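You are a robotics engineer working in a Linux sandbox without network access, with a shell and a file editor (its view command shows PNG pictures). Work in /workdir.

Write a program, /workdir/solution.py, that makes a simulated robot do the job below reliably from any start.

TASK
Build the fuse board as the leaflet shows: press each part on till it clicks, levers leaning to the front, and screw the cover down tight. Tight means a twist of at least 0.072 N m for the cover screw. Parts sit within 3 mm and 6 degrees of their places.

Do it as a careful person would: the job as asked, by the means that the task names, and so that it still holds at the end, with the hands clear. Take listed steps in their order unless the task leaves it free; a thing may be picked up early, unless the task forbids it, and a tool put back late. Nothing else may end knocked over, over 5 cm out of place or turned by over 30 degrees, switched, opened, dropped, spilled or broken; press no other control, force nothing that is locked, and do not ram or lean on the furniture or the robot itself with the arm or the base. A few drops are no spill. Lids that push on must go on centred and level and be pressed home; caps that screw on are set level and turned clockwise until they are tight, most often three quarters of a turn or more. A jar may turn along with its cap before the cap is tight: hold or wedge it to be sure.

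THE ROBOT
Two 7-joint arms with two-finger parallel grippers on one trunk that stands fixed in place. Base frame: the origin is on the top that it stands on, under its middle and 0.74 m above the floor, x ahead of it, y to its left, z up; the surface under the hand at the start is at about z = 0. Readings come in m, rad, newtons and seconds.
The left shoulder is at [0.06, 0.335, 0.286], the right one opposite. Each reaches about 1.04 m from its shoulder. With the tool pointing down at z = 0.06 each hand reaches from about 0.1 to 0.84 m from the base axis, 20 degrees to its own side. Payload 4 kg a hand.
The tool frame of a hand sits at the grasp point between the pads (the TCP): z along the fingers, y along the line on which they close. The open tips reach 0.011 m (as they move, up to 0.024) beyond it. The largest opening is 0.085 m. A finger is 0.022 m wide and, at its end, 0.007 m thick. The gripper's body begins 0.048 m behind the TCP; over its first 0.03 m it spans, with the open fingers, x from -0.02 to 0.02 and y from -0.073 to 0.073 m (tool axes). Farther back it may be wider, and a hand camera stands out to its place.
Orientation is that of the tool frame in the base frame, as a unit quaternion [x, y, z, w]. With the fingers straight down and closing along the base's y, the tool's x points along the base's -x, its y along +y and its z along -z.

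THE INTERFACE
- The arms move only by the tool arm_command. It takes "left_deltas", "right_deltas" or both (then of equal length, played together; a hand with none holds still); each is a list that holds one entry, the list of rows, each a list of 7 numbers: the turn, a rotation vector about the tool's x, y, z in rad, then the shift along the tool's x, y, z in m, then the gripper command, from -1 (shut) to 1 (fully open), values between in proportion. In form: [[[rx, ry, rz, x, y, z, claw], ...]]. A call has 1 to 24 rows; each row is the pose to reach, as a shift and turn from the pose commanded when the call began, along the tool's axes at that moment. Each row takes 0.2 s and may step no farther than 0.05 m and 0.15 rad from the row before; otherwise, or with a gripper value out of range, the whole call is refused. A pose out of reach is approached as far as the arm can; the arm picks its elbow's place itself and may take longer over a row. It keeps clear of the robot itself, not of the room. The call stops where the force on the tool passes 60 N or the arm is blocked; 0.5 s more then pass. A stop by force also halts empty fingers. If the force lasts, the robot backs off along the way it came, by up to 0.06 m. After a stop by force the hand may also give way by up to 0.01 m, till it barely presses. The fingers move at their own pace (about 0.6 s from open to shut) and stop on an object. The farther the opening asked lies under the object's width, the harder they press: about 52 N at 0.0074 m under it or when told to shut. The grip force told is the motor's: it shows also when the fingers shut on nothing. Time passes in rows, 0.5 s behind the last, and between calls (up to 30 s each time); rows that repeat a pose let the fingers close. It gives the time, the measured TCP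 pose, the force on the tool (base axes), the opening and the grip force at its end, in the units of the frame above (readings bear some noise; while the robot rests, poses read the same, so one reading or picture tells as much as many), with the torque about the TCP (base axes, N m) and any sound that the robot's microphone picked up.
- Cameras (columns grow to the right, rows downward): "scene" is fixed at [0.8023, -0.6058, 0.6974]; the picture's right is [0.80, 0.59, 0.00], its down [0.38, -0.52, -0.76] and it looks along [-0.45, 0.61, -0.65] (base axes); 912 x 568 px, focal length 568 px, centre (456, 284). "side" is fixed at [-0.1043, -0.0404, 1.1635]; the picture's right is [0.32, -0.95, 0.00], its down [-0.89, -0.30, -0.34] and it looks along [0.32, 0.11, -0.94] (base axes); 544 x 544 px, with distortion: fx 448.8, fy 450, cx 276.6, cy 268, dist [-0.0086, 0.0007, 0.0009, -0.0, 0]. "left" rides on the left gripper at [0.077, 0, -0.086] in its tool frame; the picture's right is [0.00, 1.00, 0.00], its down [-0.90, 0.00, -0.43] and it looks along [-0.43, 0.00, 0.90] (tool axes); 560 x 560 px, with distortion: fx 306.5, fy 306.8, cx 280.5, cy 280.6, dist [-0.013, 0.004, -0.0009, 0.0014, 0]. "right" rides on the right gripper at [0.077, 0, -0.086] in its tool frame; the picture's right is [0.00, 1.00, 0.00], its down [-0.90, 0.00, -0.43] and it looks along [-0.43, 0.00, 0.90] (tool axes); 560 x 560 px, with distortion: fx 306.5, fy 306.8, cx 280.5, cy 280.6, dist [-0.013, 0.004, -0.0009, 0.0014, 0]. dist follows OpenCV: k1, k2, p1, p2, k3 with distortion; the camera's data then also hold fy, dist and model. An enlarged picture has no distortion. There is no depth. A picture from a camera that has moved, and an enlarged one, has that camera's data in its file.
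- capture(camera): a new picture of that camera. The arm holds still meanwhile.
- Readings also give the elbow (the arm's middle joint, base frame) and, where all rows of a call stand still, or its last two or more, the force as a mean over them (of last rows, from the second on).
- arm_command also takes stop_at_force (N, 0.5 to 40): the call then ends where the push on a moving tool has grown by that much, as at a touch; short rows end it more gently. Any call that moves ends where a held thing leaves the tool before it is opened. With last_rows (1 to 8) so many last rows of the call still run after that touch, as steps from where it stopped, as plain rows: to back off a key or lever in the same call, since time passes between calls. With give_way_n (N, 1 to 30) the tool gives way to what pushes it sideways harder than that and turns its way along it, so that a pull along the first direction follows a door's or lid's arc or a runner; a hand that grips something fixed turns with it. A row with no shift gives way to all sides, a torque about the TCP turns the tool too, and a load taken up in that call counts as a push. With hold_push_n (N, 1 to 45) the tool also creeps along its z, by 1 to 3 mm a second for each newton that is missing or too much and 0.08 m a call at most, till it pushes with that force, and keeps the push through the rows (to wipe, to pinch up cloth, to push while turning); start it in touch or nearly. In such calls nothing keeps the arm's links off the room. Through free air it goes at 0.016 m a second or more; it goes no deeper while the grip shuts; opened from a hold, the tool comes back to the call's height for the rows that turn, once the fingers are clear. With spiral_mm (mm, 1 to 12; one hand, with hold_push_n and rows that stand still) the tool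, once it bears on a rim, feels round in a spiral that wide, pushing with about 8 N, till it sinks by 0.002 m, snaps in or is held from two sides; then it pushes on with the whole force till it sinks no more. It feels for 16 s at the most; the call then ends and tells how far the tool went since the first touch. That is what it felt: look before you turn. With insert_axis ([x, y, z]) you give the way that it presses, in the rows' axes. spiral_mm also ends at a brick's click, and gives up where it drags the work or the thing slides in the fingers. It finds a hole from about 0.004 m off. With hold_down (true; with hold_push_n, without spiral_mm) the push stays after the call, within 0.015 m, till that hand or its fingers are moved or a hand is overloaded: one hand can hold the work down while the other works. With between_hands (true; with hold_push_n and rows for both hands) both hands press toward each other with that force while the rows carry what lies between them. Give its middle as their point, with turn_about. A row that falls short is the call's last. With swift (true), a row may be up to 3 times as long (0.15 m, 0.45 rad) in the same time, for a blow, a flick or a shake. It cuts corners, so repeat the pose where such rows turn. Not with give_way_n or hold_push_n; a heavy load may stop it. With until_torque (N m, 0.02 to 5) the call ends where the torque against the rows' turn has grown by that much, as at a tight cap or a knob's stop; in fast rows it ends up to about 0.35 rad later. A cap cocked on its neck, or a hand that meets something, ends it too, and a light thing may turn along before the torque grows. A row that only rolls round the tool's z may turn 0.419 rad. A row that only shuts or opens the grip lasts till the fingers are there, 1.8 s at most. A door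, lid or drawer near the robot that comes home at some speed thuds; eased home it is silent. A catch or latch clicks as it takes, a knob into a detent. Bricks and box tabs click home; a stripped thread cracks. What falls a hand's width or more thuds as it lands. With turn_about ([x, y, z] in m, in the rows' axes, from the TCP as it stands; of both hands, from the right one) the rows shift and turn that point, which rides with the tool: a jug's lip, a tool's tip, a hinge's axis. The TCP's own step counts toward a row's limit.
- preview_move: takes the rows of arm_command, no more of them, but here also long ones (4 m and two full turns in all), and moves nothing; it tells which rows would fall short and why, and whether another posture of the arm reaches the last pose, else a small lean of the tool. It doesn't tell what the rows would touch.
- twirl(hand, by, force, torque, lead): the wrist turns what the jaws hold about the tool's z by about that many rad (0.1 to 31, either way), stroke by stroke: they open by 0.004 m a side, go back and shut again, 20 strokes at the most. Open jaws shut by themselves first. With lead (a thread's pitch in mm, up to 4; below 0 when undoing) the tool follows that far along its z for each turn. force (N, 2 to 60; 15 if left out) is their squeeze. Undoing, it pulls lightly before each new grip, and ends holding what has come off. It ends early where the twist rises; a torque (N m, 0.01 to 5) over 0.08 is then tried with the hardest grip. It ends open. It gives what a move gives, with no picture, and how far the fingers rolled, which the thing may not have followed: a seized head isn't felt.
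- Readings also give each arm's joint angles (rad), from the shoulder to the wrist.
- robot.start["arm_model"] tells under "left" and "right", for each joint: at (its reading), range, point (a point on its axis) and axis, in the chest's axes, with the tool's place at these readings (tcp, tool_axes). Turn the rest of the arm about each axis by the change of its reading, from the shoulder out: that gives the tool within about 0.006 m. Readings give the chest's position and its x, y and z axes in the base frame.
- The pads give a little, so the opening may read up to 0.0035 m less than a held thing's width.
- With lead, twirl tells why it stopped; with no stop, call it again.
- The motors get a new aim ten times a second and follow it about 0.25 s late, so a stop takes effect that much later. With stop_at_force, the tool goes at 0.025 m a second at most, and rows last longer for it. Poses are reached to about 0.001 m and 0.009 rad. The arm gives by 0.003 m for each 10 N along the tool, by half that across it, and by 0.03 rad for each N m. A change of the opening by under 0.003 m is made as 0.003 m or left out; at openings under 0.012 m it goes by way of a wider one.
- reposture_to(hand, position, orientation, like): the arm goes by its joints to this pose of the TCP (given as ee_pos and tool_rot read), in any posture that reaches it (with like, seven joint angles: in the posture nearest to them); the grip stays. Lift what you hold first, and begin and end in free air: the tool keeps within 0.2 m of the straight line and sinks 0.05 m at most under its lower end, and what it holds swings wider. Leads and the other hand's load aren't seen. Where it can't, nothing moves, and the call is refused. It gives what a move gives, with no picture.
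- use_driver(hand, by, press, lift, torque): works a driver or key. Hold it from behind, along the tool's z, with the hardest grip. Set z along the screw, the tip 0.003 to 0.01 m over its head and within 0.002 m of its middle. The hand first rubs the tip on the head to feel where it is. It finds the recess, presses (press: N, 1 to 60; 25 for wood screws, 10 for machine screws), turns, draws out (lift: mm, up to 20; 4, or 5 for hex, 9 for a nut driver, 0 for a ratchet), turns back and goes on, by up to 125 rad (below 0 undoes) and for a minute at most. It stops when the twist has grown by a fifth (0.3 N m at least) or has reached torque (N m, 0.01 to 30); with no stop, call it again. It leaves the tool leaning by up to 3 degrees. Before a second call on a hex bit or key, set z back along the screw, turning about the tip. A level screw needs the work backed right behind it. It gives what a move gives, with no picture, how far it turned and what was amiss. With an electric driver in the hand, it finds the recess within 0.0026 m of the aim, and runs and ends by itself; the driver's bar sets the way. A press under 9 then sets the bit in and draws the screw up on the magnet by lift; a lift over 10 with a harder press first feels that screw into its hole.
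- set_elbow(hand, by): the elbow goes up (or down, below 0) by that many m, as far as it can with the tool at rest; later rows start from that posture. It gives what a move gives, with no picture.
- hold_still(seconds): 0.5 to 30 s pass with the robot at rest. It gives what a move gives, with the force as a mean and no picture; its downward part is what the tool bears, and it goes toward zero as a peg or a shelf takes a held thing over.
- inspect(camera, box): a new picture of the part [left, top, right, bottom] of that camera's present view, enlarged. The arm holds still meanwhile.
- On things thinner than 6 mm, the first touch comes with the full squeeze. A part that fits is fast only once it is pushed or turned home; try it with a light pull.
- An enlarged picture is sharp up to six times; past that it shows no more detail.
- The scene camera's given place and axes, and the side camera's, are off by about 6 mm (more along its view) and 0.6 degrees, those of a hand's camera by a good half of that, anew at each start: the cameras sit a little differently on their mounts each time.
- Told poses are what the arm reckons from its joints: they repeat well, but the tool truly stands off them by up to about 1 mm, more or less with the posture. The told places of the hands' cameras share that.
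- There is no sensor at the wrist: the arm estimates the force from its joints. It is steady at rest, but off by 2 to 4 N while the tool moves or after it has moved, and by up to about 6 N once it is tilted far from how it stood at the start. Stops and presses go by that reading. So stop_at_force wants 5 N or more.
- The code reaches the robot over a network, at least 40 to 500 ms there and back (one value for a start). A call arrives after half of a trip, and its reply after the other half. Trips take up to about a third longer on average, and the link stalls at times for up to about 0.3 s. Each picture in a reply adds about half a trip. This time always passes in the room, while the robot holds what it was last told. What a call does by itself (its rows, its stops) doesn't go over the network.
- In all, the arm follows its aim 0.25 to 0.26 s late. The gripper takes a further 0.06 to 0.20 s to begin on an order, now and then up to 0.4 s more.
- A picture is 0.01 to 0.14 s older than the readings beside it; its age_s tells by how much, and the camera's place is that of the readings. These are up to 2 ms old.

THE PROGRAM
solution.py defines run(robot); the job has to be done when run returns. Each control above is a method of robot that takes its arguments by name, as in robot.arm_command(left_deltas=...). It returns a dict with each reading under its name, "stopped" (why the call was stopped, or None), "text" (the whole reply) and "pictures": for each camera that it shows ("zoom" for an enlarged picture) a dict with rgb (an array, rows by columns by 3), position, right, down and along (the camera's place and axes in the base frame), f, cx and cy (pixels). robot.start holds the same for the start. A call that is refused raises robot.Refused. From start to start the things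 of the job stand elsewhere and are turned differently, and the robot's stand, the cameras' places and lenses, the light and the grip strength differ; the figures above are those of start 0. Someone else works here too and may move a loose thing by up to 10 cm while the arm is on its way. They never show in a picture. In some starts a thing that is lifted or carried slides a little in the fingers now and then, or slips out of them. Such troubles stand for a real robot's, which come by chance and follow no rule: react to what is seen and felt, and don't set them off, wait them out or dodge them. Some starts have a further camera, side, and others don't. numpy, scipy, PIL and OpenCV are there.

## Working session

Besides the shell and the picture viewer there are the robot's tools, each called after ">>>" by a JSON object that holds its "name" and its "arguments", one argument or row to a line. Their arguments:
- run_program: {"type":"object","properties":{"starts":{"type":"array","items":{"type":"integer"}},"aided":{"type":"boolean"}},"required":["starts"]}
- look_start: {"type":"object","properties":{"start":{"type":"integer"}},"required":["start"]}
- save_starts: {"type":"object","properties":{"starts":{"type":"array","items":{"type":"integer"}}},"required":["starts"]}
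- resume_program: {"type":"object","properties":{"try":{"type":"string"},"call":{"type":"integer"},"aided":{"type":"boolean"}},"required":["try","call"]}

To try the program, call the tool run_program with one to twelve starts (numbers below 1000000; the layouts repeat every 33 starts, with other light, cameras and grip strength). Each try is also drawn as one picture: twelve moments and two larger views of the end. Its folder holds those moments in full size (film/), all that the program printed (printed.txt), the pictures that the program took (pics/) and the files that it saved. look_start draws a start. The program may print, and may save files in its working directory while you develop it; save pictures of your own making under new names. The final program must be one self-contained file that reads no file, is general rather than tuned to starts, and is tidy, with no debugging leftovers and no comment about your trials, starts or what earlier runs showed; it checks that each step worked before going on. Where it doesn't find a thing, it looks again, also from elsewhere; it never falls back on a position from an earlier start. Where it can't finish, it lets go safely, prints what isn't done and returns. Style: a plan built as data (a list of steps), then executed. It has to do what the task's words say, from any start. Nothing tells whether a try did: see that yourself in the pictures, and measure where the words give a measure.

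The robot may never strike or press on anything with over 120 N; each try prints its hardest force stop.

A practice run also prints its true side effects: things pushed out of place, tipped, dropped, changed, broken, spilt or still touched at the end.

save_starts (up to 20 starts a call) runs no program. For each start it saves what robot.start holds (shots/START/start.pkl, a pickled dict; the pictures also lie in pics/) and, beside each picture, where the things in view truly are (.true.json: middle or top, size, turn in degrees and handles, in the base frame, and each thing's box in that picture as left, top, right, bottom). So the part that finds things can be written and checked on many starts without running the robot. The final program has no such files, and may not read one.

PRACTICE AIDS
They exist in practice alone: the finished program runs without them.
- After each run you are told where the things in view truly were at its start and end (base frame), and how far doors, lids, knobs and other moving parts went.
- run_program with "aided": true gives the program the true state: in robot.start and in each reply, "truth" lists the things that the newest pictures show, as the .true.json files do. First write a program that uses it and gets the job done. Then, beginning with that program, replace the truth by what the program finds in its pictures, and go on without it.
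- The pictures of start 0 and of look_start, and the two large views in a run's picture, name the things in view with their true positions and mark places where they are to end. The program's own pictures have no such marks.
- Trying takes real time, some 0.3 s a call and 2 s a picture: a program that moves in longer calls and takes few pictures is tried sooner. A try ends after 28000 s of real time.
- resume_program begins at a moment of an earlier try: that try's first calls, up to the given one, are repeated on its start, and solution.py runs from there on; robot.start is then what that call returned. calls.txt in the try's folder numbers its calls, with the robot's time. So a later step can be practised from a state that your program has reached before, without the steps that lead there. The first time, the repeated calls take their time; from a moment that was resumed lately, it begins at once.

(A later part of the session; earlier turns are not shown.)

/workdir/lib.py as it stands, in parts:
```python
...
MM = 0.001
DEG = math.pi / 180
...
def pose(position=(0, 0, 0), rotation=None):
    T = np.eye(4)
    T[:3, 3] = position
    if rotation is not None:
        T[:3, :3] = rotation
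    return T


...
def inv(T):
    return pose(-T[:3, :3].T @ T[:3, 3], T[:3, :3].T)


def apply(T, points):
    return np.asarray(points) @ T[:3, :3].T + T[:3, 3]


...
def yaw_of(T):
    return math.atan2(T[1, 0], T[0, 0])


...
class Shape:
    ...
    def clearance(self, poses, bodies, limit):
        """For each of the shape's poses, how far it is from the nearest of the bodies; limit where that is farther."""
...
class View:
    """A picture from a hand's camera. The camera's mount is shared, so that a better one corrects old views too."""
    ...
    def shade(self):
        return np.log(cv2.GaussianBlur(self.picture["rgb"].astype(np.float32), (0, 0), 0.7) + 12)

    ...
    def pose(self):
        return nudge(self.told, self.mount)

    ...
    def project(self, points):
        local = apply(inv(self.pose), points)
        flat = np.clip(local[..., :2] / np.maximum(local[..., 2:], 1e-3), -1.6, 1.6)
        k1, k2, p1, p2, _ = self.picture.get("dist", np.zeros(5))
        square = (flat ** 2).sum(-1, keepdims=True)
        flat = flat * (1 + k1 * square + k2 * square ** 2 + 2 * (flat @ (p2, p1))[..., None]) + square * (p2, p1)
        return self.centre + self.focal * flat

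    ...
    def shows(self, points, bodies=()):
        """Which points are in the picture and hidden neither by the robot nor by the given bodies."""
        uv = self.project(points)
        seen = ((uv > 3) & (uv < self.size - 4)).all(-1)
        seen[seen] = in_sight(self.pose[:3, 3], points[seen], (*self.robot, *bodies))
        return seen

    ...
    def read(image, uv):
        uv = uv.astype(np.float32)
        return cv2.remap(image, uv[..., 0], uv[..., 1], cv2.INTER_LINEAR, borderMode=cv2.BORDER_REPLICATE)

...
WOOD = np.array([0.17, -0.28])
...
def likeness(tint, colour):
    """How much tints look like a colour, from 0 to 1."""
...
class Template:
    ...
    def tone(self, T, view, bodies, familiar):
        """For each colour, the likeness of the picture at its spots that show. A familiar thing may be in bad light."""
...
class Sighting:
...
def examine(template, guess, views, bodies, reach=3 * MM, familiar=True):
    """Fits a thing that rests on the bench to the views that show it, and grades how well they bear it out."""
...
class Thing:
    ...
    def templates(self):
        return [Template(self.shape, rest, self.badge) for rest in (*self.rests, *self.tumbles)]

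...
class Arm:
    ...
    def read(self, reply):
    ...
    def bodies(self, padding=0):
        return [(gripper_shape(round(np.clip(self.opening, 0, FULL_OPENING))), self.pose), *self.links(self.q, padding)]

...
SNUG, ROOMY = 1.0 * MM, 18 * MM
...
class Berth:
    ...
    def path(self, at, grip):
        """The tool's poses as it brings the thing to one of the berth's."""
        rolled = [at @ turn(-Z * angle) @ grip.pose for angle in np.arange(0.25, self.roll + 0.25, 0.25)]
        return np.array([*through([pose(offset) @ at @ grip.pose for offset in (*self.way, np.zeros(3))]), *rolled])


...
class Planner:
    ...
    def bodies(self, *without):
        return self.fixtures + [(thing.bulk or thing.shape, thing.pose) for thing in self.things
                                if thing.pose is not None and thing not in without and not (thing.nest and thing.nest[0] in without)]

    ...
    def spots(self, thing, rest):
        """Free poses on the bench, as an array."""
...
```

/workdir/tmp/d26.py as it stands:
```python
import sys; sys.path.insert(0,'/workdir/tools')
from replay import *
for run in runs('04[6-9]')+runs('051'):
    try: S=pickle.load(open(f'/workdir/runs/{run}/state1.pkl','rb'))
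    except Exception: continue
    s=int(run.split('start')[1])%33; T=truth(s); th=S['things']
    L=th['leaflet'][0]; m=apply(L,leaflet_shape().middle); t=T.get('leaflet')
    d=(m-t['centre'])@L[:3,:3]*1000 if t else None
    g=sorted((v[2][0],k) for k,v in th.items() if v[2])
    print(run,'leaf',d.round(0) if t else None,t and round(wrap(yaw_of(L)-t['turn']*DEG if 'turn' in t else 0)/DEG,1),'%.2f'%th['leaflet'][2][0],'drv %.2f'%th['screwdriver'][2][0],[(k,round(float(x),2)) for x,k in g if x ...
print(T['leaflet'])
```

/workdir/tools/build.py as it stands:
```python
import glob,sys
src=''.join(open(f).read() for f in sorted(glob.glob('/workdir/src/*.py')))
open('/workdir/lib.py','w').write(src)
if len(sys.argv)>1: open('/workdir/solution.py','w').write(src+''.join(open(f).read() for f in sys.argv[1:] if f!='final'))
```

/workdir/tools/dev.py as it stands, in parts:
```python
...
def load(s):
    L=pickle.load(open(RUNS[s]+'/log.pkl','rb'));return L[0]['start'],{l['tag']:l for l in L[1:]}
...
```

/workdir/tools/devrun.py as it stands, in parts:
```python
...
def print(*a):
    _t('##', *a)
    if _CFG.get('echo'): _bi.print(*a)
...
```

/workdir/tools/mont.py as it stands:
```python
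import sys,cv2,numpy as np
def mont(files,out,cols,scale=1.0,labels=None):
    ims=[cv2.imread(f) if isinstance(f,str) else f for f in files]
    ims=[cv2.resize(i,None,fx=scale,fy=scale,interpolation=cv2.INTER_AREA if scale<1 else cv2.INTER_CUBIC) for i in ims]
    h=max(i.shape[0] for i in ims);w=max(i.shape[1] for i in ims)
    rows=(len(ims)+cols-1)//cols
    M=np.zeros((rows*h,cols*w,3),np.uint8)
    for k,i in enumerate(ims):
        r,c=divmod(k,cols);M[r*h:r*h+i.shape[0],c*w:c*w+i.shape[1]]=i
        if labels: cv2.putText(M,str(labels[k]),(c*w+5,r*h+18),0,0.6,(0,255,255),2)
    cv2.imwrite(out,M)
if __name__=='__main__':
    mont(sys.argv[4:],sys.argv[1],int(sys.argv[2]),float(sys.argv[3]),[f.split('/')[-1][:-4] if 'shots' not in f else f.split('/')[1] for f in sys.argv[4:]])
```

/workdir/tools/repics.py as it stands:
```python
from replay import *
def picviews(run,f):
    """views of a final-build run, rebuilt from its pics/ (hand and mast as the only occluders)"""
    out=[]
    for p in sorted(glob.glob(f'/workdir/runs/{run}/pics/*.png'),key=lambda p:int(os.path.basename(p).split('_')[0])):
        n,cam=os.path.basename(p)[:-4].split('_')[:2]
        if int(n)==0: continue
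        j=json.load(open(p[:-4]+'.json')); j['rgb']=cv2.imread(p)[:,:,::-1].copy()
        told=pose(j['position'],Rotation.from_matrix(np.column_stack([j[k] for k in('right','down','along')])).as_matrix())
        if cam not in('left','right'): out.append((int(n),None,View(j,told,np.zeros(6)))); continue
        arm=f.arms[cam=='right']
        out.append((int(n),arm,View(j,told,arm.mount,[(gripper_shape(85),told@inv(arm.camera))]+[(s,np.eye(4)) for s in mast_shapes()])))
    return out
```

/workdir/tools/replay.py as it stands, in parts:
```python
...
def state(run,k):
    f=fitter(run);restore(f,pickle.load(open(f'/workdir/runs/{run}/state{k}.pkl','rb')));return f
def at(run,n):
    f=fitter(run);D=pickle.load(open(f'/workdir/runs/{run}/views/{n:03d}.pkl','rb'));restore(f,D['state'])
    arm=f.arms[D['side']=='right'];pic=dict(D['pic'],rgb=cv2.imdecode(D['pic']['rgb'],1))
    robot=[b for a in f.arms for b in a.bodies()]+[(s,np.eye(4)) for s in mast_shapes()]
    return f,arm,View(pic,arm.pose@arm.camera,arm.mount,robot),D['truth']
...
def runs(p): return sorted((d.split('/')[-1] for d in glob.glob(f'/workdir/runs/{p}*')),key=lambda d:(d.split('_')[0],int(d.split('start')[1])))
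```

```bash
cd /workdir; cat tools/dev.py | head -60; python tmp/d26.py | tail -50; ls runs/050_start204/pics | wc -l; cat runs/050_start204/printed.txt
```

```text
import sys,os,pickle,json,glob,time
sys.path[:0]=['/workdir','/workdir/tools']
os.environ['OMP_NUM_THREADS']=os.environ['OPENBLAS_NUM_THREADS']='1'
os.system('python /workdir/tools/build.py')
from lib import *
from mont import mont
np.set_printoptions(precision=2,suppress=True,linewidth=180)
RUNS={int(d.split('start')[1]):d for d in glob.glob('/workdir/runs/01[78]_start*')}
def load(s):
    L=pickle.load(open(RUNS[s]+'/log.pkl','rb'));return L[0]['start'],{l['tag']:l for l in L[1:]}
def truth(s):
    th={}
    ts=[t for f in glob.glob(f'/workdir/shots/{s}/pics/*.true.json') for t in json.load(open(f))['things']]
    if s in RUNS: ts+=[t for l in load(s)[1].values() for t in l['truth']]
    for t in ts:
        n=t['name']
        if n=='leaflet' and t['centre'][0]>0.8: continue
        if n=='cover screw': th.setdefault(n,{})[tuple(t['centre'])]=t
        else: th[n]=t
    return th
def draw(v,bodies,scale=1,crop=None,bodies2=()):
    im=cv2.resize(v.picture['rgb'][:,:,::-1].copy(),None,fx=scale,fy=scale,interpolation=cv2.INTER_CUBIC)
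    for bs,col in ((bodies,(255,0,255)),(bodies2,(255,255,0))):
      for S,T in bs:
        P=S.outline(apply(inv(T),v.pose[:3,3]),max(0.0005,v.grain(apply(T,S.middle))*3/scale))[0]
        if not len(P): continue
        for u,w in (v.project(apply(T,P))+0.5)*scale-0.5:
            if abs(u)<5000 and abs(w)<5000: cv2.circle(im,(int(u*16),int(w*16)),8,col,-1,cv2.LINE_AA,4)
    if crop is not None:
        P,h=crop;u,w=((v.project(np.asarray(P))+0.5)*scale).astype(int);im=cv2.copyMakeBorder(im,h,h,h,h,0)
        u=int(np.clip(u,0,560*scale));w=int(np.clip(w,0,560*scale));im=im[w:w+2*h,u:u+2*h].copy()
    return im
def xyz(T): return np.r_[T[:3,3]*1000,yaw_of(T)/DEG]
def truebox(s):
    c=np.mean(list(truth(s)['cover screw']),0);return shift(c[0],c[1])@turn(Z*(-90*DEG if s not in(16,22) else math.pi))@shift(.235,.09)
FING=Shape([block('',both(16),(k*42,k*75),(-90,12)) for k in(-1,1)]+[block('',both(37),both(37),(-100,-48))])
def views(s,tags=None):
    box,M=pickle.load(open('/workdir/tmp/CAL.pkl','rb'))[s];st,L=load(s)
    return box,{t:View(l['pic'],M[l['side']].copy(),[(FING,pose(l['p'],l['R']))]) for t,l in L.items() if tags is None or t in tags}
NAMES={'blank module':'dark','green breaker':'green','yellow breaker':'yellow','grey breaker':'grey','blue breaker':'blue','purple breaker':'purple','earth leakage trip':'black','surge module':'orange','main isolator':'red'}
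046_start3 leaf [  0. -20.  -1.] 0.0 0.71 drv 0.56 []
046_start5 leaf [-48. -20.  -1.] 0.0 0.63 drv 0.66 []
046_start7 leaf [ -7. -20.  -1.] 0.0 0.54 drv 0.55 []
046_start8 leaf [ -1. -21.  -1.] 0.0 0.74 drv 0.67 [('isolator', 0.36), ('blue breaker', 0.37), ('green breaker', 0.4)]
046_start9 leaf [-11. -20.  -1.] 0.0 0.65 drv 0.58 [('purple breaker', 0.39), ('green breaker', 0.39)]
046_start11 leaf None None 0.68 drv 0.36 [('blank', 0.33), ('green breaker', 0.34), ('green bar', 0.34), ('blue bar', 0.35), ('purple breaker', 0.42), ('yellow breaker', 0.42)]
046_start12 leaf None None 0.77 drv 0.57 [('grey breaker', 0.33)]
046_start22 leaf [ -7. -20.  -1.] 0.0 0.68 drv 0.53 []
047_start11 leaf None None 0.75 drv 0.64 []
047_start12 leaf None None 0.73 drv 0.58 []
047_start15 leaf None None 0.82 drv 0.61 []
047_start17 leaf [  5. -20.  -1.] 0.0 0.78 drv 0.64 []
047_start18 leaf [ 39. -19.  -1.] 0.0 0.54 drv 0.44 []
047_start19 leaf [ -5. -19.  -1.] 0.0 0.77 drv 0.59 []
047_start20 leaf [ -5. -20.  -1.] 0.0 0.75 drv 0.56 []
047_start21 leaf [  3. -20.  -1.] 0.0 0.67 drv 0.61 []
047_start23 leaf None None 0.65 drv 0.56 []
048_start24 leaf [  7. -20.  -1.] 0.0 0.65 drv 0.62 []
048_start25 leaf [ -4. -20.  -1.] 0.0 0.78 drv 0.57 []
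048_start26 leaf [  5. -20.  -1.] 0.0 0.62 drv 0.61 []
048_start27 leaf [  3. -20.  -1.] 0.0 0.81 drv 0.58 []
048_start28 leaf [ -5. -21.  -1.] 0.0 0.76 drv 0.55 []
048_start29 leaf [  4. -19.  -1.] 0.0 0.72 drv 0.42 []
048_start30 leaf [ -0. -20.  -1.] 0.0 0.73 drv 0.66 []
048_start31 leaf [ -6. -19.  -1.] 0.0 0.58 drv 0.56 []
048_start32 leaf [  7. -21.  -1.] 0.0 0.62 drv 0.60 [('isolator', 0.43)]
049_start1 leaf [  6. -21.  -1.] 0.0 0.63 drv 0.63 []
049_start8 leaf [ -1. -21.  -1.] 0.0 0.73 drv 0.65 []
049_start9 leaf [-11. -20.  -1.] 0.0 0.62 drv 0.55 []
049_start16 leaf [-32. -20.  -1.] 0.0 0.66 drv 0.56 []
049_start18 leaf [ -2. -20.  -1.] 0.0 0.67 drv 0.43 []
049_start26 leaf [  0. -20.  -1.] 0.0 0.62 drv 0.61 []
049_start27 leaf [  3. -19.  -1.] 0.0 0.78 drv 0.59 []
049_start55 leaf [ -4. -19.  -1.] 0.0 0.83 drv 0.61 []
049_start103 leaf [ -1. -21.  -1.] 0.0 0.72 drv 0.58 []
051_start204 leaf [-33. -20.  -1.] 0.0 0.52 drv 0.39 []
051_start300 leaf [ 11. -20.  -1.] 0.0 0.62 drv 0.59 []
051_start301 leaf [ -4. -21.  -1.] 0.0 0.79 drv 0.55 []
051_start302 leaf [-23. -21.  -1.] 0.0 0.62 drv 0.56 []
051_start303 leaf [  7. -20.  -1.] 0.0 0.72 drv 0.61 []
051_start304 leaf [-18. -20.  -1.] 0.0 0.64 drv 0.59 []
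051_start305 leaf [ -9. -20.  -1.] 0.0 0.63 drv 0.58 []
051_start306 leaf [-13. -21.  -1.] 0.0 0.63 drv 0.58 []
051_start307 leaf [ -5. -20.  -1.] 0.0 0.73 drv 0.58 []
051_start308 leaf None None 0.72 drv 0.64 []
114
find everything
Stopped: the screwdriver can't be found. Not done: find everything; press on the green bar; press on the blue bar; press on the isolator; press on the surge module; press on the earth leakage trip; press on the purple breaker; press on the blue breaker; press on the grey breaker; press on the yellow breaker; press on the green breaker; press on the blank; press on the busbar; put on the cover; set the left screw in its hole; set the right screw in its hole; tighten the left screw; tighten the right screw; put the screwdriver back; take the hands away.Traceback (most recent call last):
  File "/workdir/tmp/d26.py", line 11, in <module>
    print(T['leaflet'])
          ~^^^^^^^^^^^
KeyError: 'leaflet'
```

```bash
cd /workdir; python - <<'EOF'
import sys; sys.path.insert(0,'/workdir/tools')
from replay import *
np.set_printoptions(precision=1,suppress=True)
f=state('051_start204',1); B=inv(f.planner.box.pose)
for t in f.planner.things: print(t.name, apply(B,t.middle)*1000, round(yaw_of(B@t.pose)/DEG))
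d=f.things['screwdriver']
for t in f.planner.things:
    if t is not d:
        c=d.shape.clearance(d.pose[None],[((t.bulk or t.shape).envelope,t.pose)],SNUG)[0]
        print(t.name,round(c*1000,1),end='; ')
EOF
ls runs/050_start204/pics | head -80 | tr '\n' ' '
```

```text
box [ 0.  0. 37.] 0
screw holder [-236.4  -90.5   13. ] 1
left screw [-258.4  -90.7   16. ] 1
right screw [-214.4  -90.3   16. ] 1
leaflet [ 13.8 312.6 132.5] 1
isolator [  75.1 -196.1   17.8] 84
surge module [354.7  51.2  37.2] -9
earth leakage trip [357.7 164.6  17.8] -102
purple breaker [296.5 -81.6  41. ] -3
blue breaker [ 147.7 -169.5   41. ] -3
grey breaker [365.8 -67.6  41. ] -25
yellow breaker [ 436.8 -132.2   41. ] 3
green breaker [256.6 -95.6  41. ] 4
blank [242.2  19.1  36. ] -7
green bar [ 319.3 -224.     8. ] -131
blue bar [502.   51.5   8. ] 30
busbar [-361.9 -101.1    9.5] -147
cover [-327.1   67.2   25. ] 1
screwdriver [-22.6 192.7  11.5] -5
box 1.0; screw holder 1.0; left screw 1.0; right screw 1.0; leaflet 1.0; isolator 1.0; surge module 1.0; earth leakage trip 1.0; purple breaker 1.0; blue breaker 1.0; grey breaker 1.0; yellow breaker 1.0; green breaker 1.0; blank 1.0; green bar 1.0; blue bar 1.0; busbar 1.0; cover 1.0; 000_left.json 000_left.png 000_right.json 000_right.png 000_scene.json 000_scene.png 000_side.json 000_side.png 012_right.json 012_right.png 014_right.json 014_right.png 017_right.json 017_right.png 022_left.json 022_left.png 024_left.json 024_left.png 027_left.json 027_left.png 030_left.json 030_left.png 034_left.json 034_left.png 039_left.json 039_left.png 042_left.json 042_left.png 050_right.json 050_right.png 055_right.json 055_right.png 058_right.json 058_right.png 065_left.json 065_left.png 071_right.json 071_right.png 074_right.json 074_right.png 081_left.json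 081_left.png 086_right.json 086_right.png 090_left.json 090_left.png 094_left.json 094_left.png 100_right.json 100_right.png 106_right.json 106_right.png 113_left.json 113_left.png 117_right.json 117_right.png 121_right.json 121_right.png 127_left.json 127_left.png 131_right.json 131_right.png 135_left.json 135_left.png 138_left.json 138_left.png 141_left.json 141_left.png 147_right.json 147_right.png 150_right.json 150_right.png 155_right.json 155_right.png 158_right.json 158_right.png 162_right.json 162_right.png 166_left.json 166_left.png 
```

```bash
cd /workdir; python - <<'EOF'
import cv2,numpy as np,glob
fs=sorted(glob.glob('runs/050_start204/pics/*.png'))
fs=[f for f in fs if int(f.split('/')[-1][:3])>=65][:12]
ims=[]
for f in fs:
    im=cv2.resize(cv2.imread(f),(400,400),interpolation=cv2.INTER_AREA); cv2.putText(im,f.split('/')[-1][:-4],(5,20),0,0.6,(0,0,255),2); ims.append(im)
cv2.imwrite('tmp/o.png',np.vstack([np.hstack(ims[i:i+4]) for i in (0,4,8)]))
EOF
```

```text
(no output)
```

View /workdir/tmp/o.png

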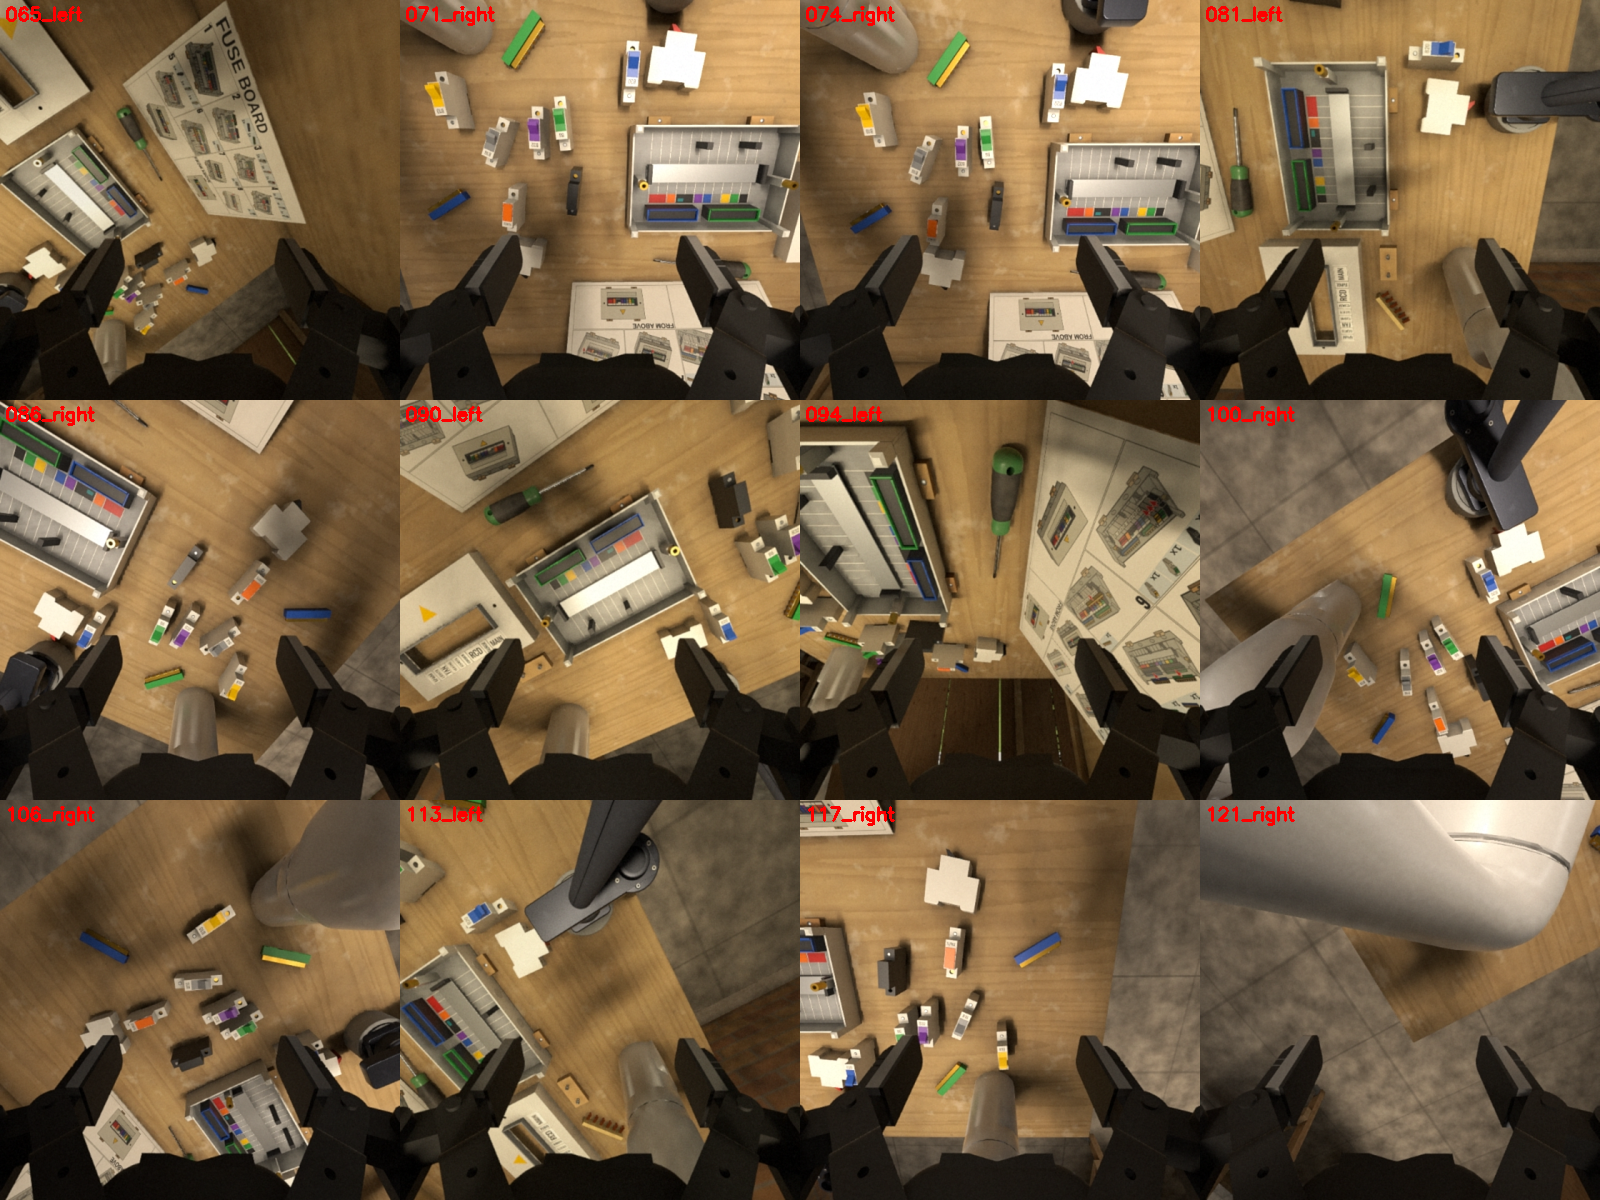

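```bash
cd /workdir; cat > tmp/d28.py <<'EOF'
import sys; sys.path.insert(0,'/workdir/tools')
from repics import *
np.set_printoptions(precision=2,suppress=True)
f=state('051_start204',1); V={n:v for n,a,v in picviews('050_start204',f)}
th=f.things['screwdriver']; P=th.pose.copy(); T=th.templates[0]; B=f.planner.bodies(th)
for ns in ([14],[24],[27],[30],[34],[39],[42],[65],[81],[90],[94],[90,94]):
    vs=[V[n] for n in ns]
    s=examine(T,P,vs,B,reach=5*MM,familiar=False); s2=examine(T,P,vs,B,reach=5*MM,familiar=True)
    v=vs[-1]; tones=T.tone(s.pose,v,B,False)
    tt={c:np.median(v.read(v.tints,v.project(apply(s.pose,sp))[None])[0],axis=0) for c,sp in T.spots.items()}
    print(ns,'g %.2f fam %.2f shown %.2f'%(s.grade,s2.grade,s.shown),(s.pose-P)[:2,3]*1000,' '.join(f"{c}:{x.mean():.2f}{tt[c]}" for c,x in tones.items()))
EOF
python tmp/d28.py
```

```text
[14] g 0.35 fam 0.41 shown 1.00 [-3.38 -0.12] dark:0.79[ 0.04 -0.05 -0.45] green:0.39[-0.22 -0.37 -0.17] steel:0.13[ 0.13 -0.21 -0.25]
[24] g 0.44 fam 0.62 shown 1.00 [-3.23 -0.91] dark:0.61[ 0.07 -0.12 -0.39] green:0.63[-0.32 -0.47 -0.12] steel:0.02[ 0.15 -0.3  -0.38]
[27] g 0.52 fam 0.55 shown 0.94 [-2.33 -1.71] dark:0.33[ 0.11 -0.15 -0.35] green:0.35[-0.32 -0.52 -0.13] steel:0.64[ 0.09 -0.14  0.12]
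[30] g 0.54 fam 0.61 shown 1.00 [-1.31 -1.29] dark:0.79[ 0.05 -0.07 -0.42] green:0.69[-0.32 -0.38 -0.26] steel:0.19[ 0.12 -0.18 -0.22]
[34] g 0.14 fam 0.26 shown 0.94 [0.04 0.13] dark:0.02[ 0.2  -0.29 -1.08] green:0.03[-0.16 -0.54 -0.58] steel:0.02[ 0.2  -0.33  0.13]
[39] g 0.62 fam 0.62 shown 0.50 [-0.11 -0.65] green:0.88[-0.35 -0.42 -0.12] steel:0.74[0.   0.03 0.5 ]
[42] g 0.00 fam 0.00 shown 0.19 [0. 0.] dark:0.50[ 0.08 -0.14 -0.2 ] green:0.61[ 0.09 -0.37 -0.84]
[65] g 0.31 fam 0.48 shown 1.00 [-3.1  -1.31] dark:0.18[ 0.12 -0.2  -0.35] green:0.17[-0.24 -0.54 -0.08] steel:0.04[ 0.19 -0.33 -0.15]
[81] g 0.54 fam 0.54 shown 1.00 [-2.55 -0.55] dark:0.61[ 0.07 -0.1  -0.31] green:0.59[-0.34 -0.45 -0.08] steel:0.95[ 0.05 -0.06  0.27]
[90] g 0.56 fam 0.56 shown 1.00 [-2.83 -1.74] dark:0.41[ 0.09 -0.14 -0.3 ] green:0.37[-0.29 -0.48 -0.09] steel:0.96[ 0.05 -0.06  0.59]
[94] g 0.18 fam 0.41 shown 1.00 [-2.51  1.17] dark:0.02[ 0.18 -0.28 -0.1 ] green:0.06[-0.24 -0.64  0.06] steel:0.00[ 0.21 -0.36 -0.42]
[90, 94] g 0.33 fam 0.40 shown 1.00 [-2.74 -0.16] dark:0.02[ 0.18 -0.27 -0.12] green:0.06[-0.23 -0.63  0.06] steel:0.00[ 0.21 -0.37 -0.43]
```

```bash
cd /workdir; cat > tmp/d29.py <<'EOF'
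import sys; sys.path.insert(0,'/workdir/tools')
from replay import *
import lib
np.set_printoptions(precision=2,suppress=True)
# dataset: for each view, spot pixel positions of every thing (true identity), so that tints can be tried quickly
D=[]
for run in runs('04[6-9]')+runs('051'):
    try: S=pickle.load(open(f'/workdir/runs/{run}/state1.pkl','rb'))
    except Exception: continue
    for n in range(14):
        try: f,arm,v,T=at(run,n)
        except FileNotFoundError: break
        for a,s in zip(f.arms,S['arms']): a.mount[:]=s[0]
        for t in f.planner.things:
            t.pose,_,s,*_=S['things'][t.name]; t.seen=s and Sighting(s[0],t.pose,t.templates[s[1]],s[2])
        items=[]
        for t in f.planner.things:
            if not t.seen or t.name in('box','leaflet'): continue
            B=f.planner.bodies(t); tp=t.seen.template
            if v.shows(apply(t.pose,tp.rim[::3]),B).mean()<0.7: continue
            s=examine(tp,t.pose,[v],B,familiar=False); sp={}
            for c,p in tp.spots.items():
                p=apply(s.pose,p); ok=v.shows(p,[(t.shape,s.pose),*B])
                if ok.any(): sp[c]=v.project(p[ok])
            items.append((t.name,tp.badge if tp.badge in tp.spots else None,sp))
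        D.append((run,n,items))
    print(run,flush=True)
pickle.dump(D,open('tmp/spots.pkl','wb'))
EOF
time python tmp/d29.py | tail -1
```

```text
051_start308
real	2m24.105s
user	2m16.741s
sys	0m4.835s
```

```bash
cd /workdir; cat > tmp/d30.py <<'EOF'
import sys; sys.path.insert(0,'/workdir/tools')
from replay import *
import lib, collections
np.set_printoptions(precision=2,suppress=True)
D=pickle.load(open('tmp/spots.pkl','rb'))
def mk(sig,tmax,wid,base):
  def tints2(view):
    hue, light = view.shade[..., [0, 2]] - view.shade[..., 1:2], view.shade.mean(2)
    wood = np.array([0.2, -0.33]); h=hue[::4,::4]; l=light[::4,::4]
    for width in (0.09, 0.06, 0.04):
        share = np.exp(-0.5 * ((h - wood) ** 2).sum(2) / width ** 2) * (l > 4)
        wood = (np.tensordot(share, h, 2) + 50 * wood) / (share.sum() + 50)
    warmth=np.clip((h-wood)@WOOD/(WOOD@WOOD),base,tmax)
    share2=np.exp(-0.5*((h-wood-warmth[...,None]*WOOD)**2).sum(2)/wid**2)*(l>3.6)
    def around(share,value,guess,sig):
        a=[cv2.GaussianBlur(share*w,(0,0),sig)+0.02*(share*w).mean()+1e-6*g for w,g in((value,guess),(1,1))]
        return cv2.resize(a[0]/a[1],light.shape[::-1])
    w=around(share2,warmth,0,sig)
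    return np.dstack([hue-wood+WOOD*(1-w[...,None]),light-around(share2,l,l.mean(),7)]).astype(np.float32)
  return tints2
VAR={'old':tints,'a':mk(7,1.2,.04,0),'b':mk(7,1.2,.04,-.3),'c':mk(4,1.2,.04,-.3),'d':mk(7,1.0,.03,-.2)}
BAD=['green','yellow','grey','blue','purple','orange']
R={k:collections.defaultdict(list) for k in VAR}; W={k:[] for k in VAR}
for run,n,items in D:
    d=pickle.load(open(f'/workdir/runs/{run}/views/{n:03d}.pkl','rb')); v=View(dict(d['pic'],rgb=cv2.imdecode(d['pic']['rgb'],1)),np.eye(4),np.zeros(6))
    for k,fn in VAR.items():
        ti=fn(v)
        for name,badge,sp in items:
            tt={c:v.read(ti,uv[None])[0] for c,uv in sp.items()}
            if name=='screwdriver' and 'steel' in tt: tt['metal']=tt.pop('steel')
            def tone(tt,badge):
                m={c:likeness(x,c).mean()+.03 for c,x in tt.items()}
                if not m: return 0
                t=math.prod(m.values())**(1/len(m))
                return math.sqrt(t*(math.sqrt(m.get(badge,.1)) if badge else 1))
            t=tone(tt,badge); R[k][name].append(t)
            if badge in BAD and badge in tt and 'bar' not in name:
                W[k].append((t,max(tone({(o if c==badge else c):x for c,x in tt.items()},o) for o in BAD if o!=badge)))
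for name in R['old']:
    print('%-20s'%name,len(R['old'][name]),*[f"{k}{np.percentile(R[k][name],[2,10,50])}" for k in VAR])
for k in VAR:
    w=np.array(W[k]); print(k,'wrong',np.percentile(w[:,1],[50,90,99]),'wrong>right',(w[:,1]>w[:,0]).mean())
EOF
time python tmp/d30.py
```

```text
isolator             217 old[0.36 0.61 0.94] a[0.44 0.61 0.95] b[0.42 0.59 0.94] c[0.43 0.59 0.94] d[0.44 0.6  0.94]
surge module         197 old[0.5  0.67 0.9 ] a[0.53 0.67 0.89] b[0.55 0.71 0.9 ] c[0.55 0.71 0.9 ] d[0.55 0.71 0.9 ]
earth leakage trip   205 old[0.28 0.69 0.92] a[0.42 0.74 0.92] b[0.39 0.67 0.92] c[0.38 0.66 0.91] d[0.4  0.7  0.92]
purple breaker       189 old[0.21 0.8  0.98] a[0.21 0.86 0.98] b[0.21 0.85 0.98] c[0.21 0.85 0.97] d[0.21 0.86 0.98]
grey breaker         182 old[0.49 0.94 0.98] a[0.83 0.93 0.97] b[0.82 0.94 0.99] c[0.74 0.94 0.99] d[0.83 0.95 0.99]
yellow breaker       167 old[0.66 0.79 0.94] a[0.65 0.8  0.94] b[0.68 0.82 0.95] c[0.68 0.83 0.95] d[0.67 0.82 0.95]
green breaker        235 old[0.08 0.83 0.95] a[0.08 0.82 0.95] b[0.08 0.86 0.97] c[0.08 0.86 0.97] d[0.08 0.86 0.97]
blank                256 old[0.31 0.53 0.86] a[0.3  0.44 0.85] b[0.27 0.39 0.9 ] c[0.26 0.39 0.91] d[0.3  0.41 0.89]
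green bar            205 old[0.56 0.72 0.97] a[0.56 0.72 0.96] b[0.59 0.74 0.97] c[0.59 0.73 0.97] d[0.59 0.73 0.97]
blue bar             228 old[0.4  0.67 0.97] a[0.4  0.67 0.97] b[0.4  0.67 0.97] c[0.4  0.67 0.97] d[0.4  0.67 0.97]
screwdriver          368 old[0.75 0.87 0.93] a[0.78 0.88 0.94] b[0.74 0.85 0.92] c[0.74 0.84 0.92] d[0.75 0.86 0.93]
screw holder         195 old[0.61 0.79 0.95] a[0.68 0.84 0.95] b[0.69 0.85 0.95] c[0.68 0.84 0.95] d[0.68 0.84 0.95]
busbar               173 old[0.5  0.8  0.96] a[0.54 0.81 0.96] b[0.55 0.81 0.97] c[0.54 0.81 0.97] d[0.55 0.81 0.97]
cover                139 old[0.73 0.93 0.99] a[0.74 0.94 1.  ] b[0.74 0.94 0.99] c[0.74 0.94 0.99] d[0.74 0.95 1.  ]
blue breaker         284 old[0.74 0.82 0.93] a[0.74 0.82 0.93] b[0.74 0.83 0.94] c[0.74 0.83 0.94] d[0.74 0.84 0.94]
old wrong [0.23 0.24 0.68] wrong>right 0.0256
a wrong [0.23 0.23 0.68] wrong>right 0.0256
b wrong [0.23 0.24 0.69] wrong>right 0.0248
c wrong [0.23 0.24 0.68] wrong>right 0.0248
d wrong [0.23 0.24 0.68] wrong>right 0.0256
real	1m23.159s
user	1m20.343s
sys	0m4.126s
```

```bash
cd /workdir; python - <<'EOF'
s=open('tmp/d30.py').read()
s=s.replace("def mk(sig,tmax,wid,base):","def mk(sig,tmax,wid,base,old=0):").replace("light-around(share2,l,l.mean(),7)","light-around(share if old==1 else share2 if old==0 else share+0.2*share2,l,l.mean(),7)")
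s=s.replace("VAR={'old':tints,'a':mk(7,1.2,.04,0),'b':mk(7,1.2,.04,-.3),'c':mk(4,1.2,.04,-.3),'d':mk(7,1.0,.03,-.2)}","VAR={'old':tints,'a':mk(7,1.2,.04,0,1),'b':mk(7,1.2,.04,-.1,1),'c':mk(10,1.2,.04,-.1,1),'d':mk(7,1.2,.04,-.1,2)}")
s=s.replace("BAD=[","if __name__!='__main__': D=[]\nBAD=[").replace("for k in VAR:\n    w=","for k in VAR if D else []:\n    w=")
open('tmp/d30.py','w').write(s)
s=open('tmp/d28.py').read()
s=s.replace("f=state(","sys.path.insert(0,'/workdir/tmp'); import d30, lib; lib.tints=d30.VAR[sys.argv[1]]\nf=state(")
open('tmp/d28b.py','w').write(s)
EOF
python tmp/d30.py; python tmp/d28b.py b;  python tmp/d28b.py d
```

```text
isolator             217 old[0.36 0.61 0.94] a[0.44 0.61 0.95] b[0.44 0.6  0.94] c[0.44 0.6  0.94] d[0.44 0.6  0.94]
surge module         197 old[0.5  0.67 0.9 ] a[0.53 0.67 0.89] b[0.55 0.7  0.9 ] c[0.55 0.7  0.9 ] d[0.55 0.7  0.9 ]
earth leakage trip   205 old[0.28 0.69 0.92] a[0.42 0.74 0.92] b[0.41 0.71 0.92] c[0.41 0.71 0.93] d[0.41 0.71 0.92]
purple breaker       189 old[0.21 0.8  0.98] a[0.21 0.86 0.98] b[0.21 0.86 0.98] c[0.21 0.85 0.98] d[0.21 0.86 0.98]
grey breaker         182 old[0.49 0.94 0.98] a[0.82 0.94 0.97] b[0.84 0.95 0.99] c[0.85 0.95 0.99] d[0.84 0.95 0.99]
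yellow breaker       167 old[0.66 0.79 0.94] a[0.65 0.8  0.94] b[0.67 0.81 0.95] c[0.67 0.81 0.95] d[0.67 0.81 0.95]
green breaker        235 old[0.08 0.83 0.95] a[0.08 0.82 0.95] b[0.08 0.85 0.96] c[0.08 0.85 0.96] d[0.08 0.85 0.96]
blank                256 old[0.31 0.53 0.86] a[0.32 0.53 0.85] b[0.32 0.54 0.88] c[0.31 0.54 0.88] d[0.31 0.51 0.88]
green bar            205 old[0.56 0.72 0.97] a[0.56 0.72 0.96] b[0.58 0.73 0.97] c[0.58 0.73 0.97] d[0.58 0.73 0.97]
blue bar             228 old[0.4  0.67 0.97] a[0.4  0.66 0.97] b[0.4  0.67 0.97] c[0.4  0.67 0.97] d[0.4  0.67 0.97]
screwdriver          368 old[0.75 0.87 0.93] a[0.78 0.88 0.94] b[0.76 0.87 0.93] c[0.77 0.87 0.93] d[0.76 0.87 0.93]
screw holder         195 old[0.61 0.79 0.95] a[0.58 0.78 0.95] b[0.58 0.78 0.95] c[0.59 0.8  0.95] d[0.66 0.82 0.95]
busbar               173 old[0.5  0.8  0.96] a[0.47 0.79 0.96] b[0.47 0.8  0.96] c[0.47 0.81 0.97] d[0.5  0.8  0.96]
cover                139 old[0.73 0.93 0.99] a[0.73 0.94 1.  ] b[0.73 0.95 1.  ] c[0.73 0.95 1.  ] d[0.73 0.95 1.  ]
blue breaker         284 old[0.74 0.82 0.93] a[0.74 0.82 0.93] b[0.73 0.83 0.94] c[0.73 0.83 0.94] d[0.73 0.83 0.94]
old wrong [0.23 0.24 0.68] wrong>right 0.0256
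a wrong [0.23 0.23 0.68] wrong>right 0.0256
b wrong [0.23 0.24 0.68] wrong>right 0.0256
c wrong [0.23 0.24 0.68] wrong>right 0.0256
d wrong [0.23 0.24 0.68] wrong>right 0.0256
[14] g 0.35 fam 0.41 shown 1.00 [-3.38 -0.12] dark:0.80[ 0.04 -0.04 -0.45] green:0.40[-0.22 -0.37 -0.17] steel:0.13[ 0.13 -0.21 -0.25]
[24] g 0.54 fam 0.69 shown 1.00 [-3.23 -0.91] dark:0.86[ 0.04 -0.07 -0.39] green:0.86[-0.35 -0.42 -0.12] steel:0.06[ 0.12 -0.24 -0.38]
[27] g 0.75 fam 0.75 shown 0.94 [-2.33 -1.71] dark:0.88[ 0.05 -0.05 -0.35] green:0.83[-0.38 -0.42 -0.13] steel:0.96[ 0.03 -0.04  0.12]
[30] g 0.58 fam 0.62 shown 1.00 [-1.31 -1.29] dark:0.86[ 0.04 -0.05 -0.42] green:0.75[-0.33 -0.37 -0.26] steel:0.25[ 0.11 -0.17 -0.22]
[34] g 0.31 fam 0.38 shown 0.94 [0.04 0.13] dark:0.12[ 0.16 -0.21 -1.08] green:0.26[-0.22 -0.44 -0.58] steel:0.41[ 0.1  -0.18  0.13]
[39] g 0.59 fam 0.59 shown 0.50 [-0.11 -0.65] green:0.94[-0.36 -0.4  -0.12] steel:0.56[-0.02  0.06  0.5 ]
[42] g 0.00 fam 0.00 shown 0.19 [0. 0.] dark:0.97[ 0.03 -0.06 -0.2 ] green:0.99[ 0.04 -0.29 -0.84]
[65] g 0.63 fam 0.66 shown 1.00 [-3.1  -1.31] dark:0.79[ 0.05 -0.08 -0.35] green:0.64[-0.32 -0.42 -0.08] steel:0.35[ 0.12 -0.21 -0.15]
[81] g 0.59 fam 0.59 shown 1.00 [-2.55 -0.55] dark:0.80[ 0.04 -0.06 -0.31] green:0.77[-0.36 -0.41 -0.08] steel:0.97[ 0.03 -0.03  0.27]
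[90] g 0.69 fam 0.69 shown 1.00 [-2.83 -1.74] dark:0.90[ 0.04 -0.06 -0.3 ] green:0.82[-0.34 -0.38 -0.09] steel:0.74[-0.    0.03  0.59]
[94] g 0.46 fam 0.55 shown 1.00 [-2.51  1.17] dark:0.38[ 0.1  -0.14 -0.1 ] green:0.62[-0.34 -0.46  0.06] steel:0.14[ 0.09 -0.16 -0.42]
[90, 94] g 0.47 fam 0.49 shown 1.00 [-2.74 -0.16] dark:0.39[ 0.1  -0.13 -0.12] green:0.59[-0.33 -0.46  0.06] steel:0.18[ 0.09 -0.17 -0.43]
[14] g 0.35 fam 0.41 shown 1.00 [-3.38 -0.12] dark:0.80[ 0.04 -0.04 -0.44] green:0.40[-0.22 -0.37 -0.17] steel:0.13[ 0.13 -0.21 -0.24]
[24] g 0.53 fam 0.69 shown 1.00 [-3.23 -0.91] dark:0.86[ 0.04 -0.07 -0.4 ] green:0.86[-0.35 -0.42 -0.13] steel:0.05[ 0.12 -0.24 -0.38]
[27] g 0.75 fam 0.75 shown 0.94 [-2.33 -1.71] dark:0.88[ 0.05 -0.05 -0.29] green:0.83[-0.38 -0.42 -0.1 ] steel:0.96[ 0.03 -0.04  0.12]
[30] g 0.58 fam 0.62 shown 1.00 [-1.31 -1.29] dark:0.86[ 0.04 -0.05 -0.41] green:0.75[-0.33 -0.37 -0.27] steel:0.25[ 0.11 -0.17 -0.21]
[34] g 0.31 fam 0.38 shown 0.94 [0.04 0.13] dark:0.12[ 0.16 -0.21 -0.98] green:0.26[-0.22 -0.44 -0.41] steel:0.41[ 0.1  -0.18  0.16]
[39] g 0.59 fam 0.59 shown 0.50 [-0.11 -0.65] green:0.94[-0.36 -0.4  -0.13] steel:0.56[-0.02  0.06  0.48]
[42] g 0.00 fam 0.00 shown 0.19 [0. 0.] dark:0.97[ 0.03 -0.06 -0.23] green:0.99[ 0.04 -0.29 -0.84]
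[65] g 0.62 fam 0.66 shown 1.00 [-3.1  -1.31] dark:0.79[ 0.05 -0.08 -0.37] green:0.64[-0.32 -0.42 -0.1 ] steel:0.32[ 0.12 -0.21 -0.19]
[81] g 0.59 fam 0.59 shown 1.00 [-2.55 -0.55] dark:0.80[ 0.04 -0.06 -0.33] green:0.77[-0.36 -0.41 -0.11] steel:0.97[ 0.03 -0.03  0.25]
[90] g 0.69 fam 0.69 shown 1.00 [-2.83 -1.74] dark:0.90[ 0.04 -0.06 -0.33] green:0.82[-0.34 -0.38 -0.12] steel:0.74[-0.    0.03  0.54]
[94] g 0.44 fam 0.56 shown 1.00 [-2.51  1.17] dark:0.44[ 0.1  -0.14 -0.19] green:0.62[-0.34 -0.46 -0.04] steel:0.07[ 0.09 -0.16 -0.41]
[90, 94] g 0.47 fam 0.49 shown 1.00 [-2.74 -0.16] dark:0.44[ 0.1  -0.13 -0.2 ] green:0.59[-0.33 -0.46 -0.03] steel:0.11[ 0.09 -0.17 -0.43]
```

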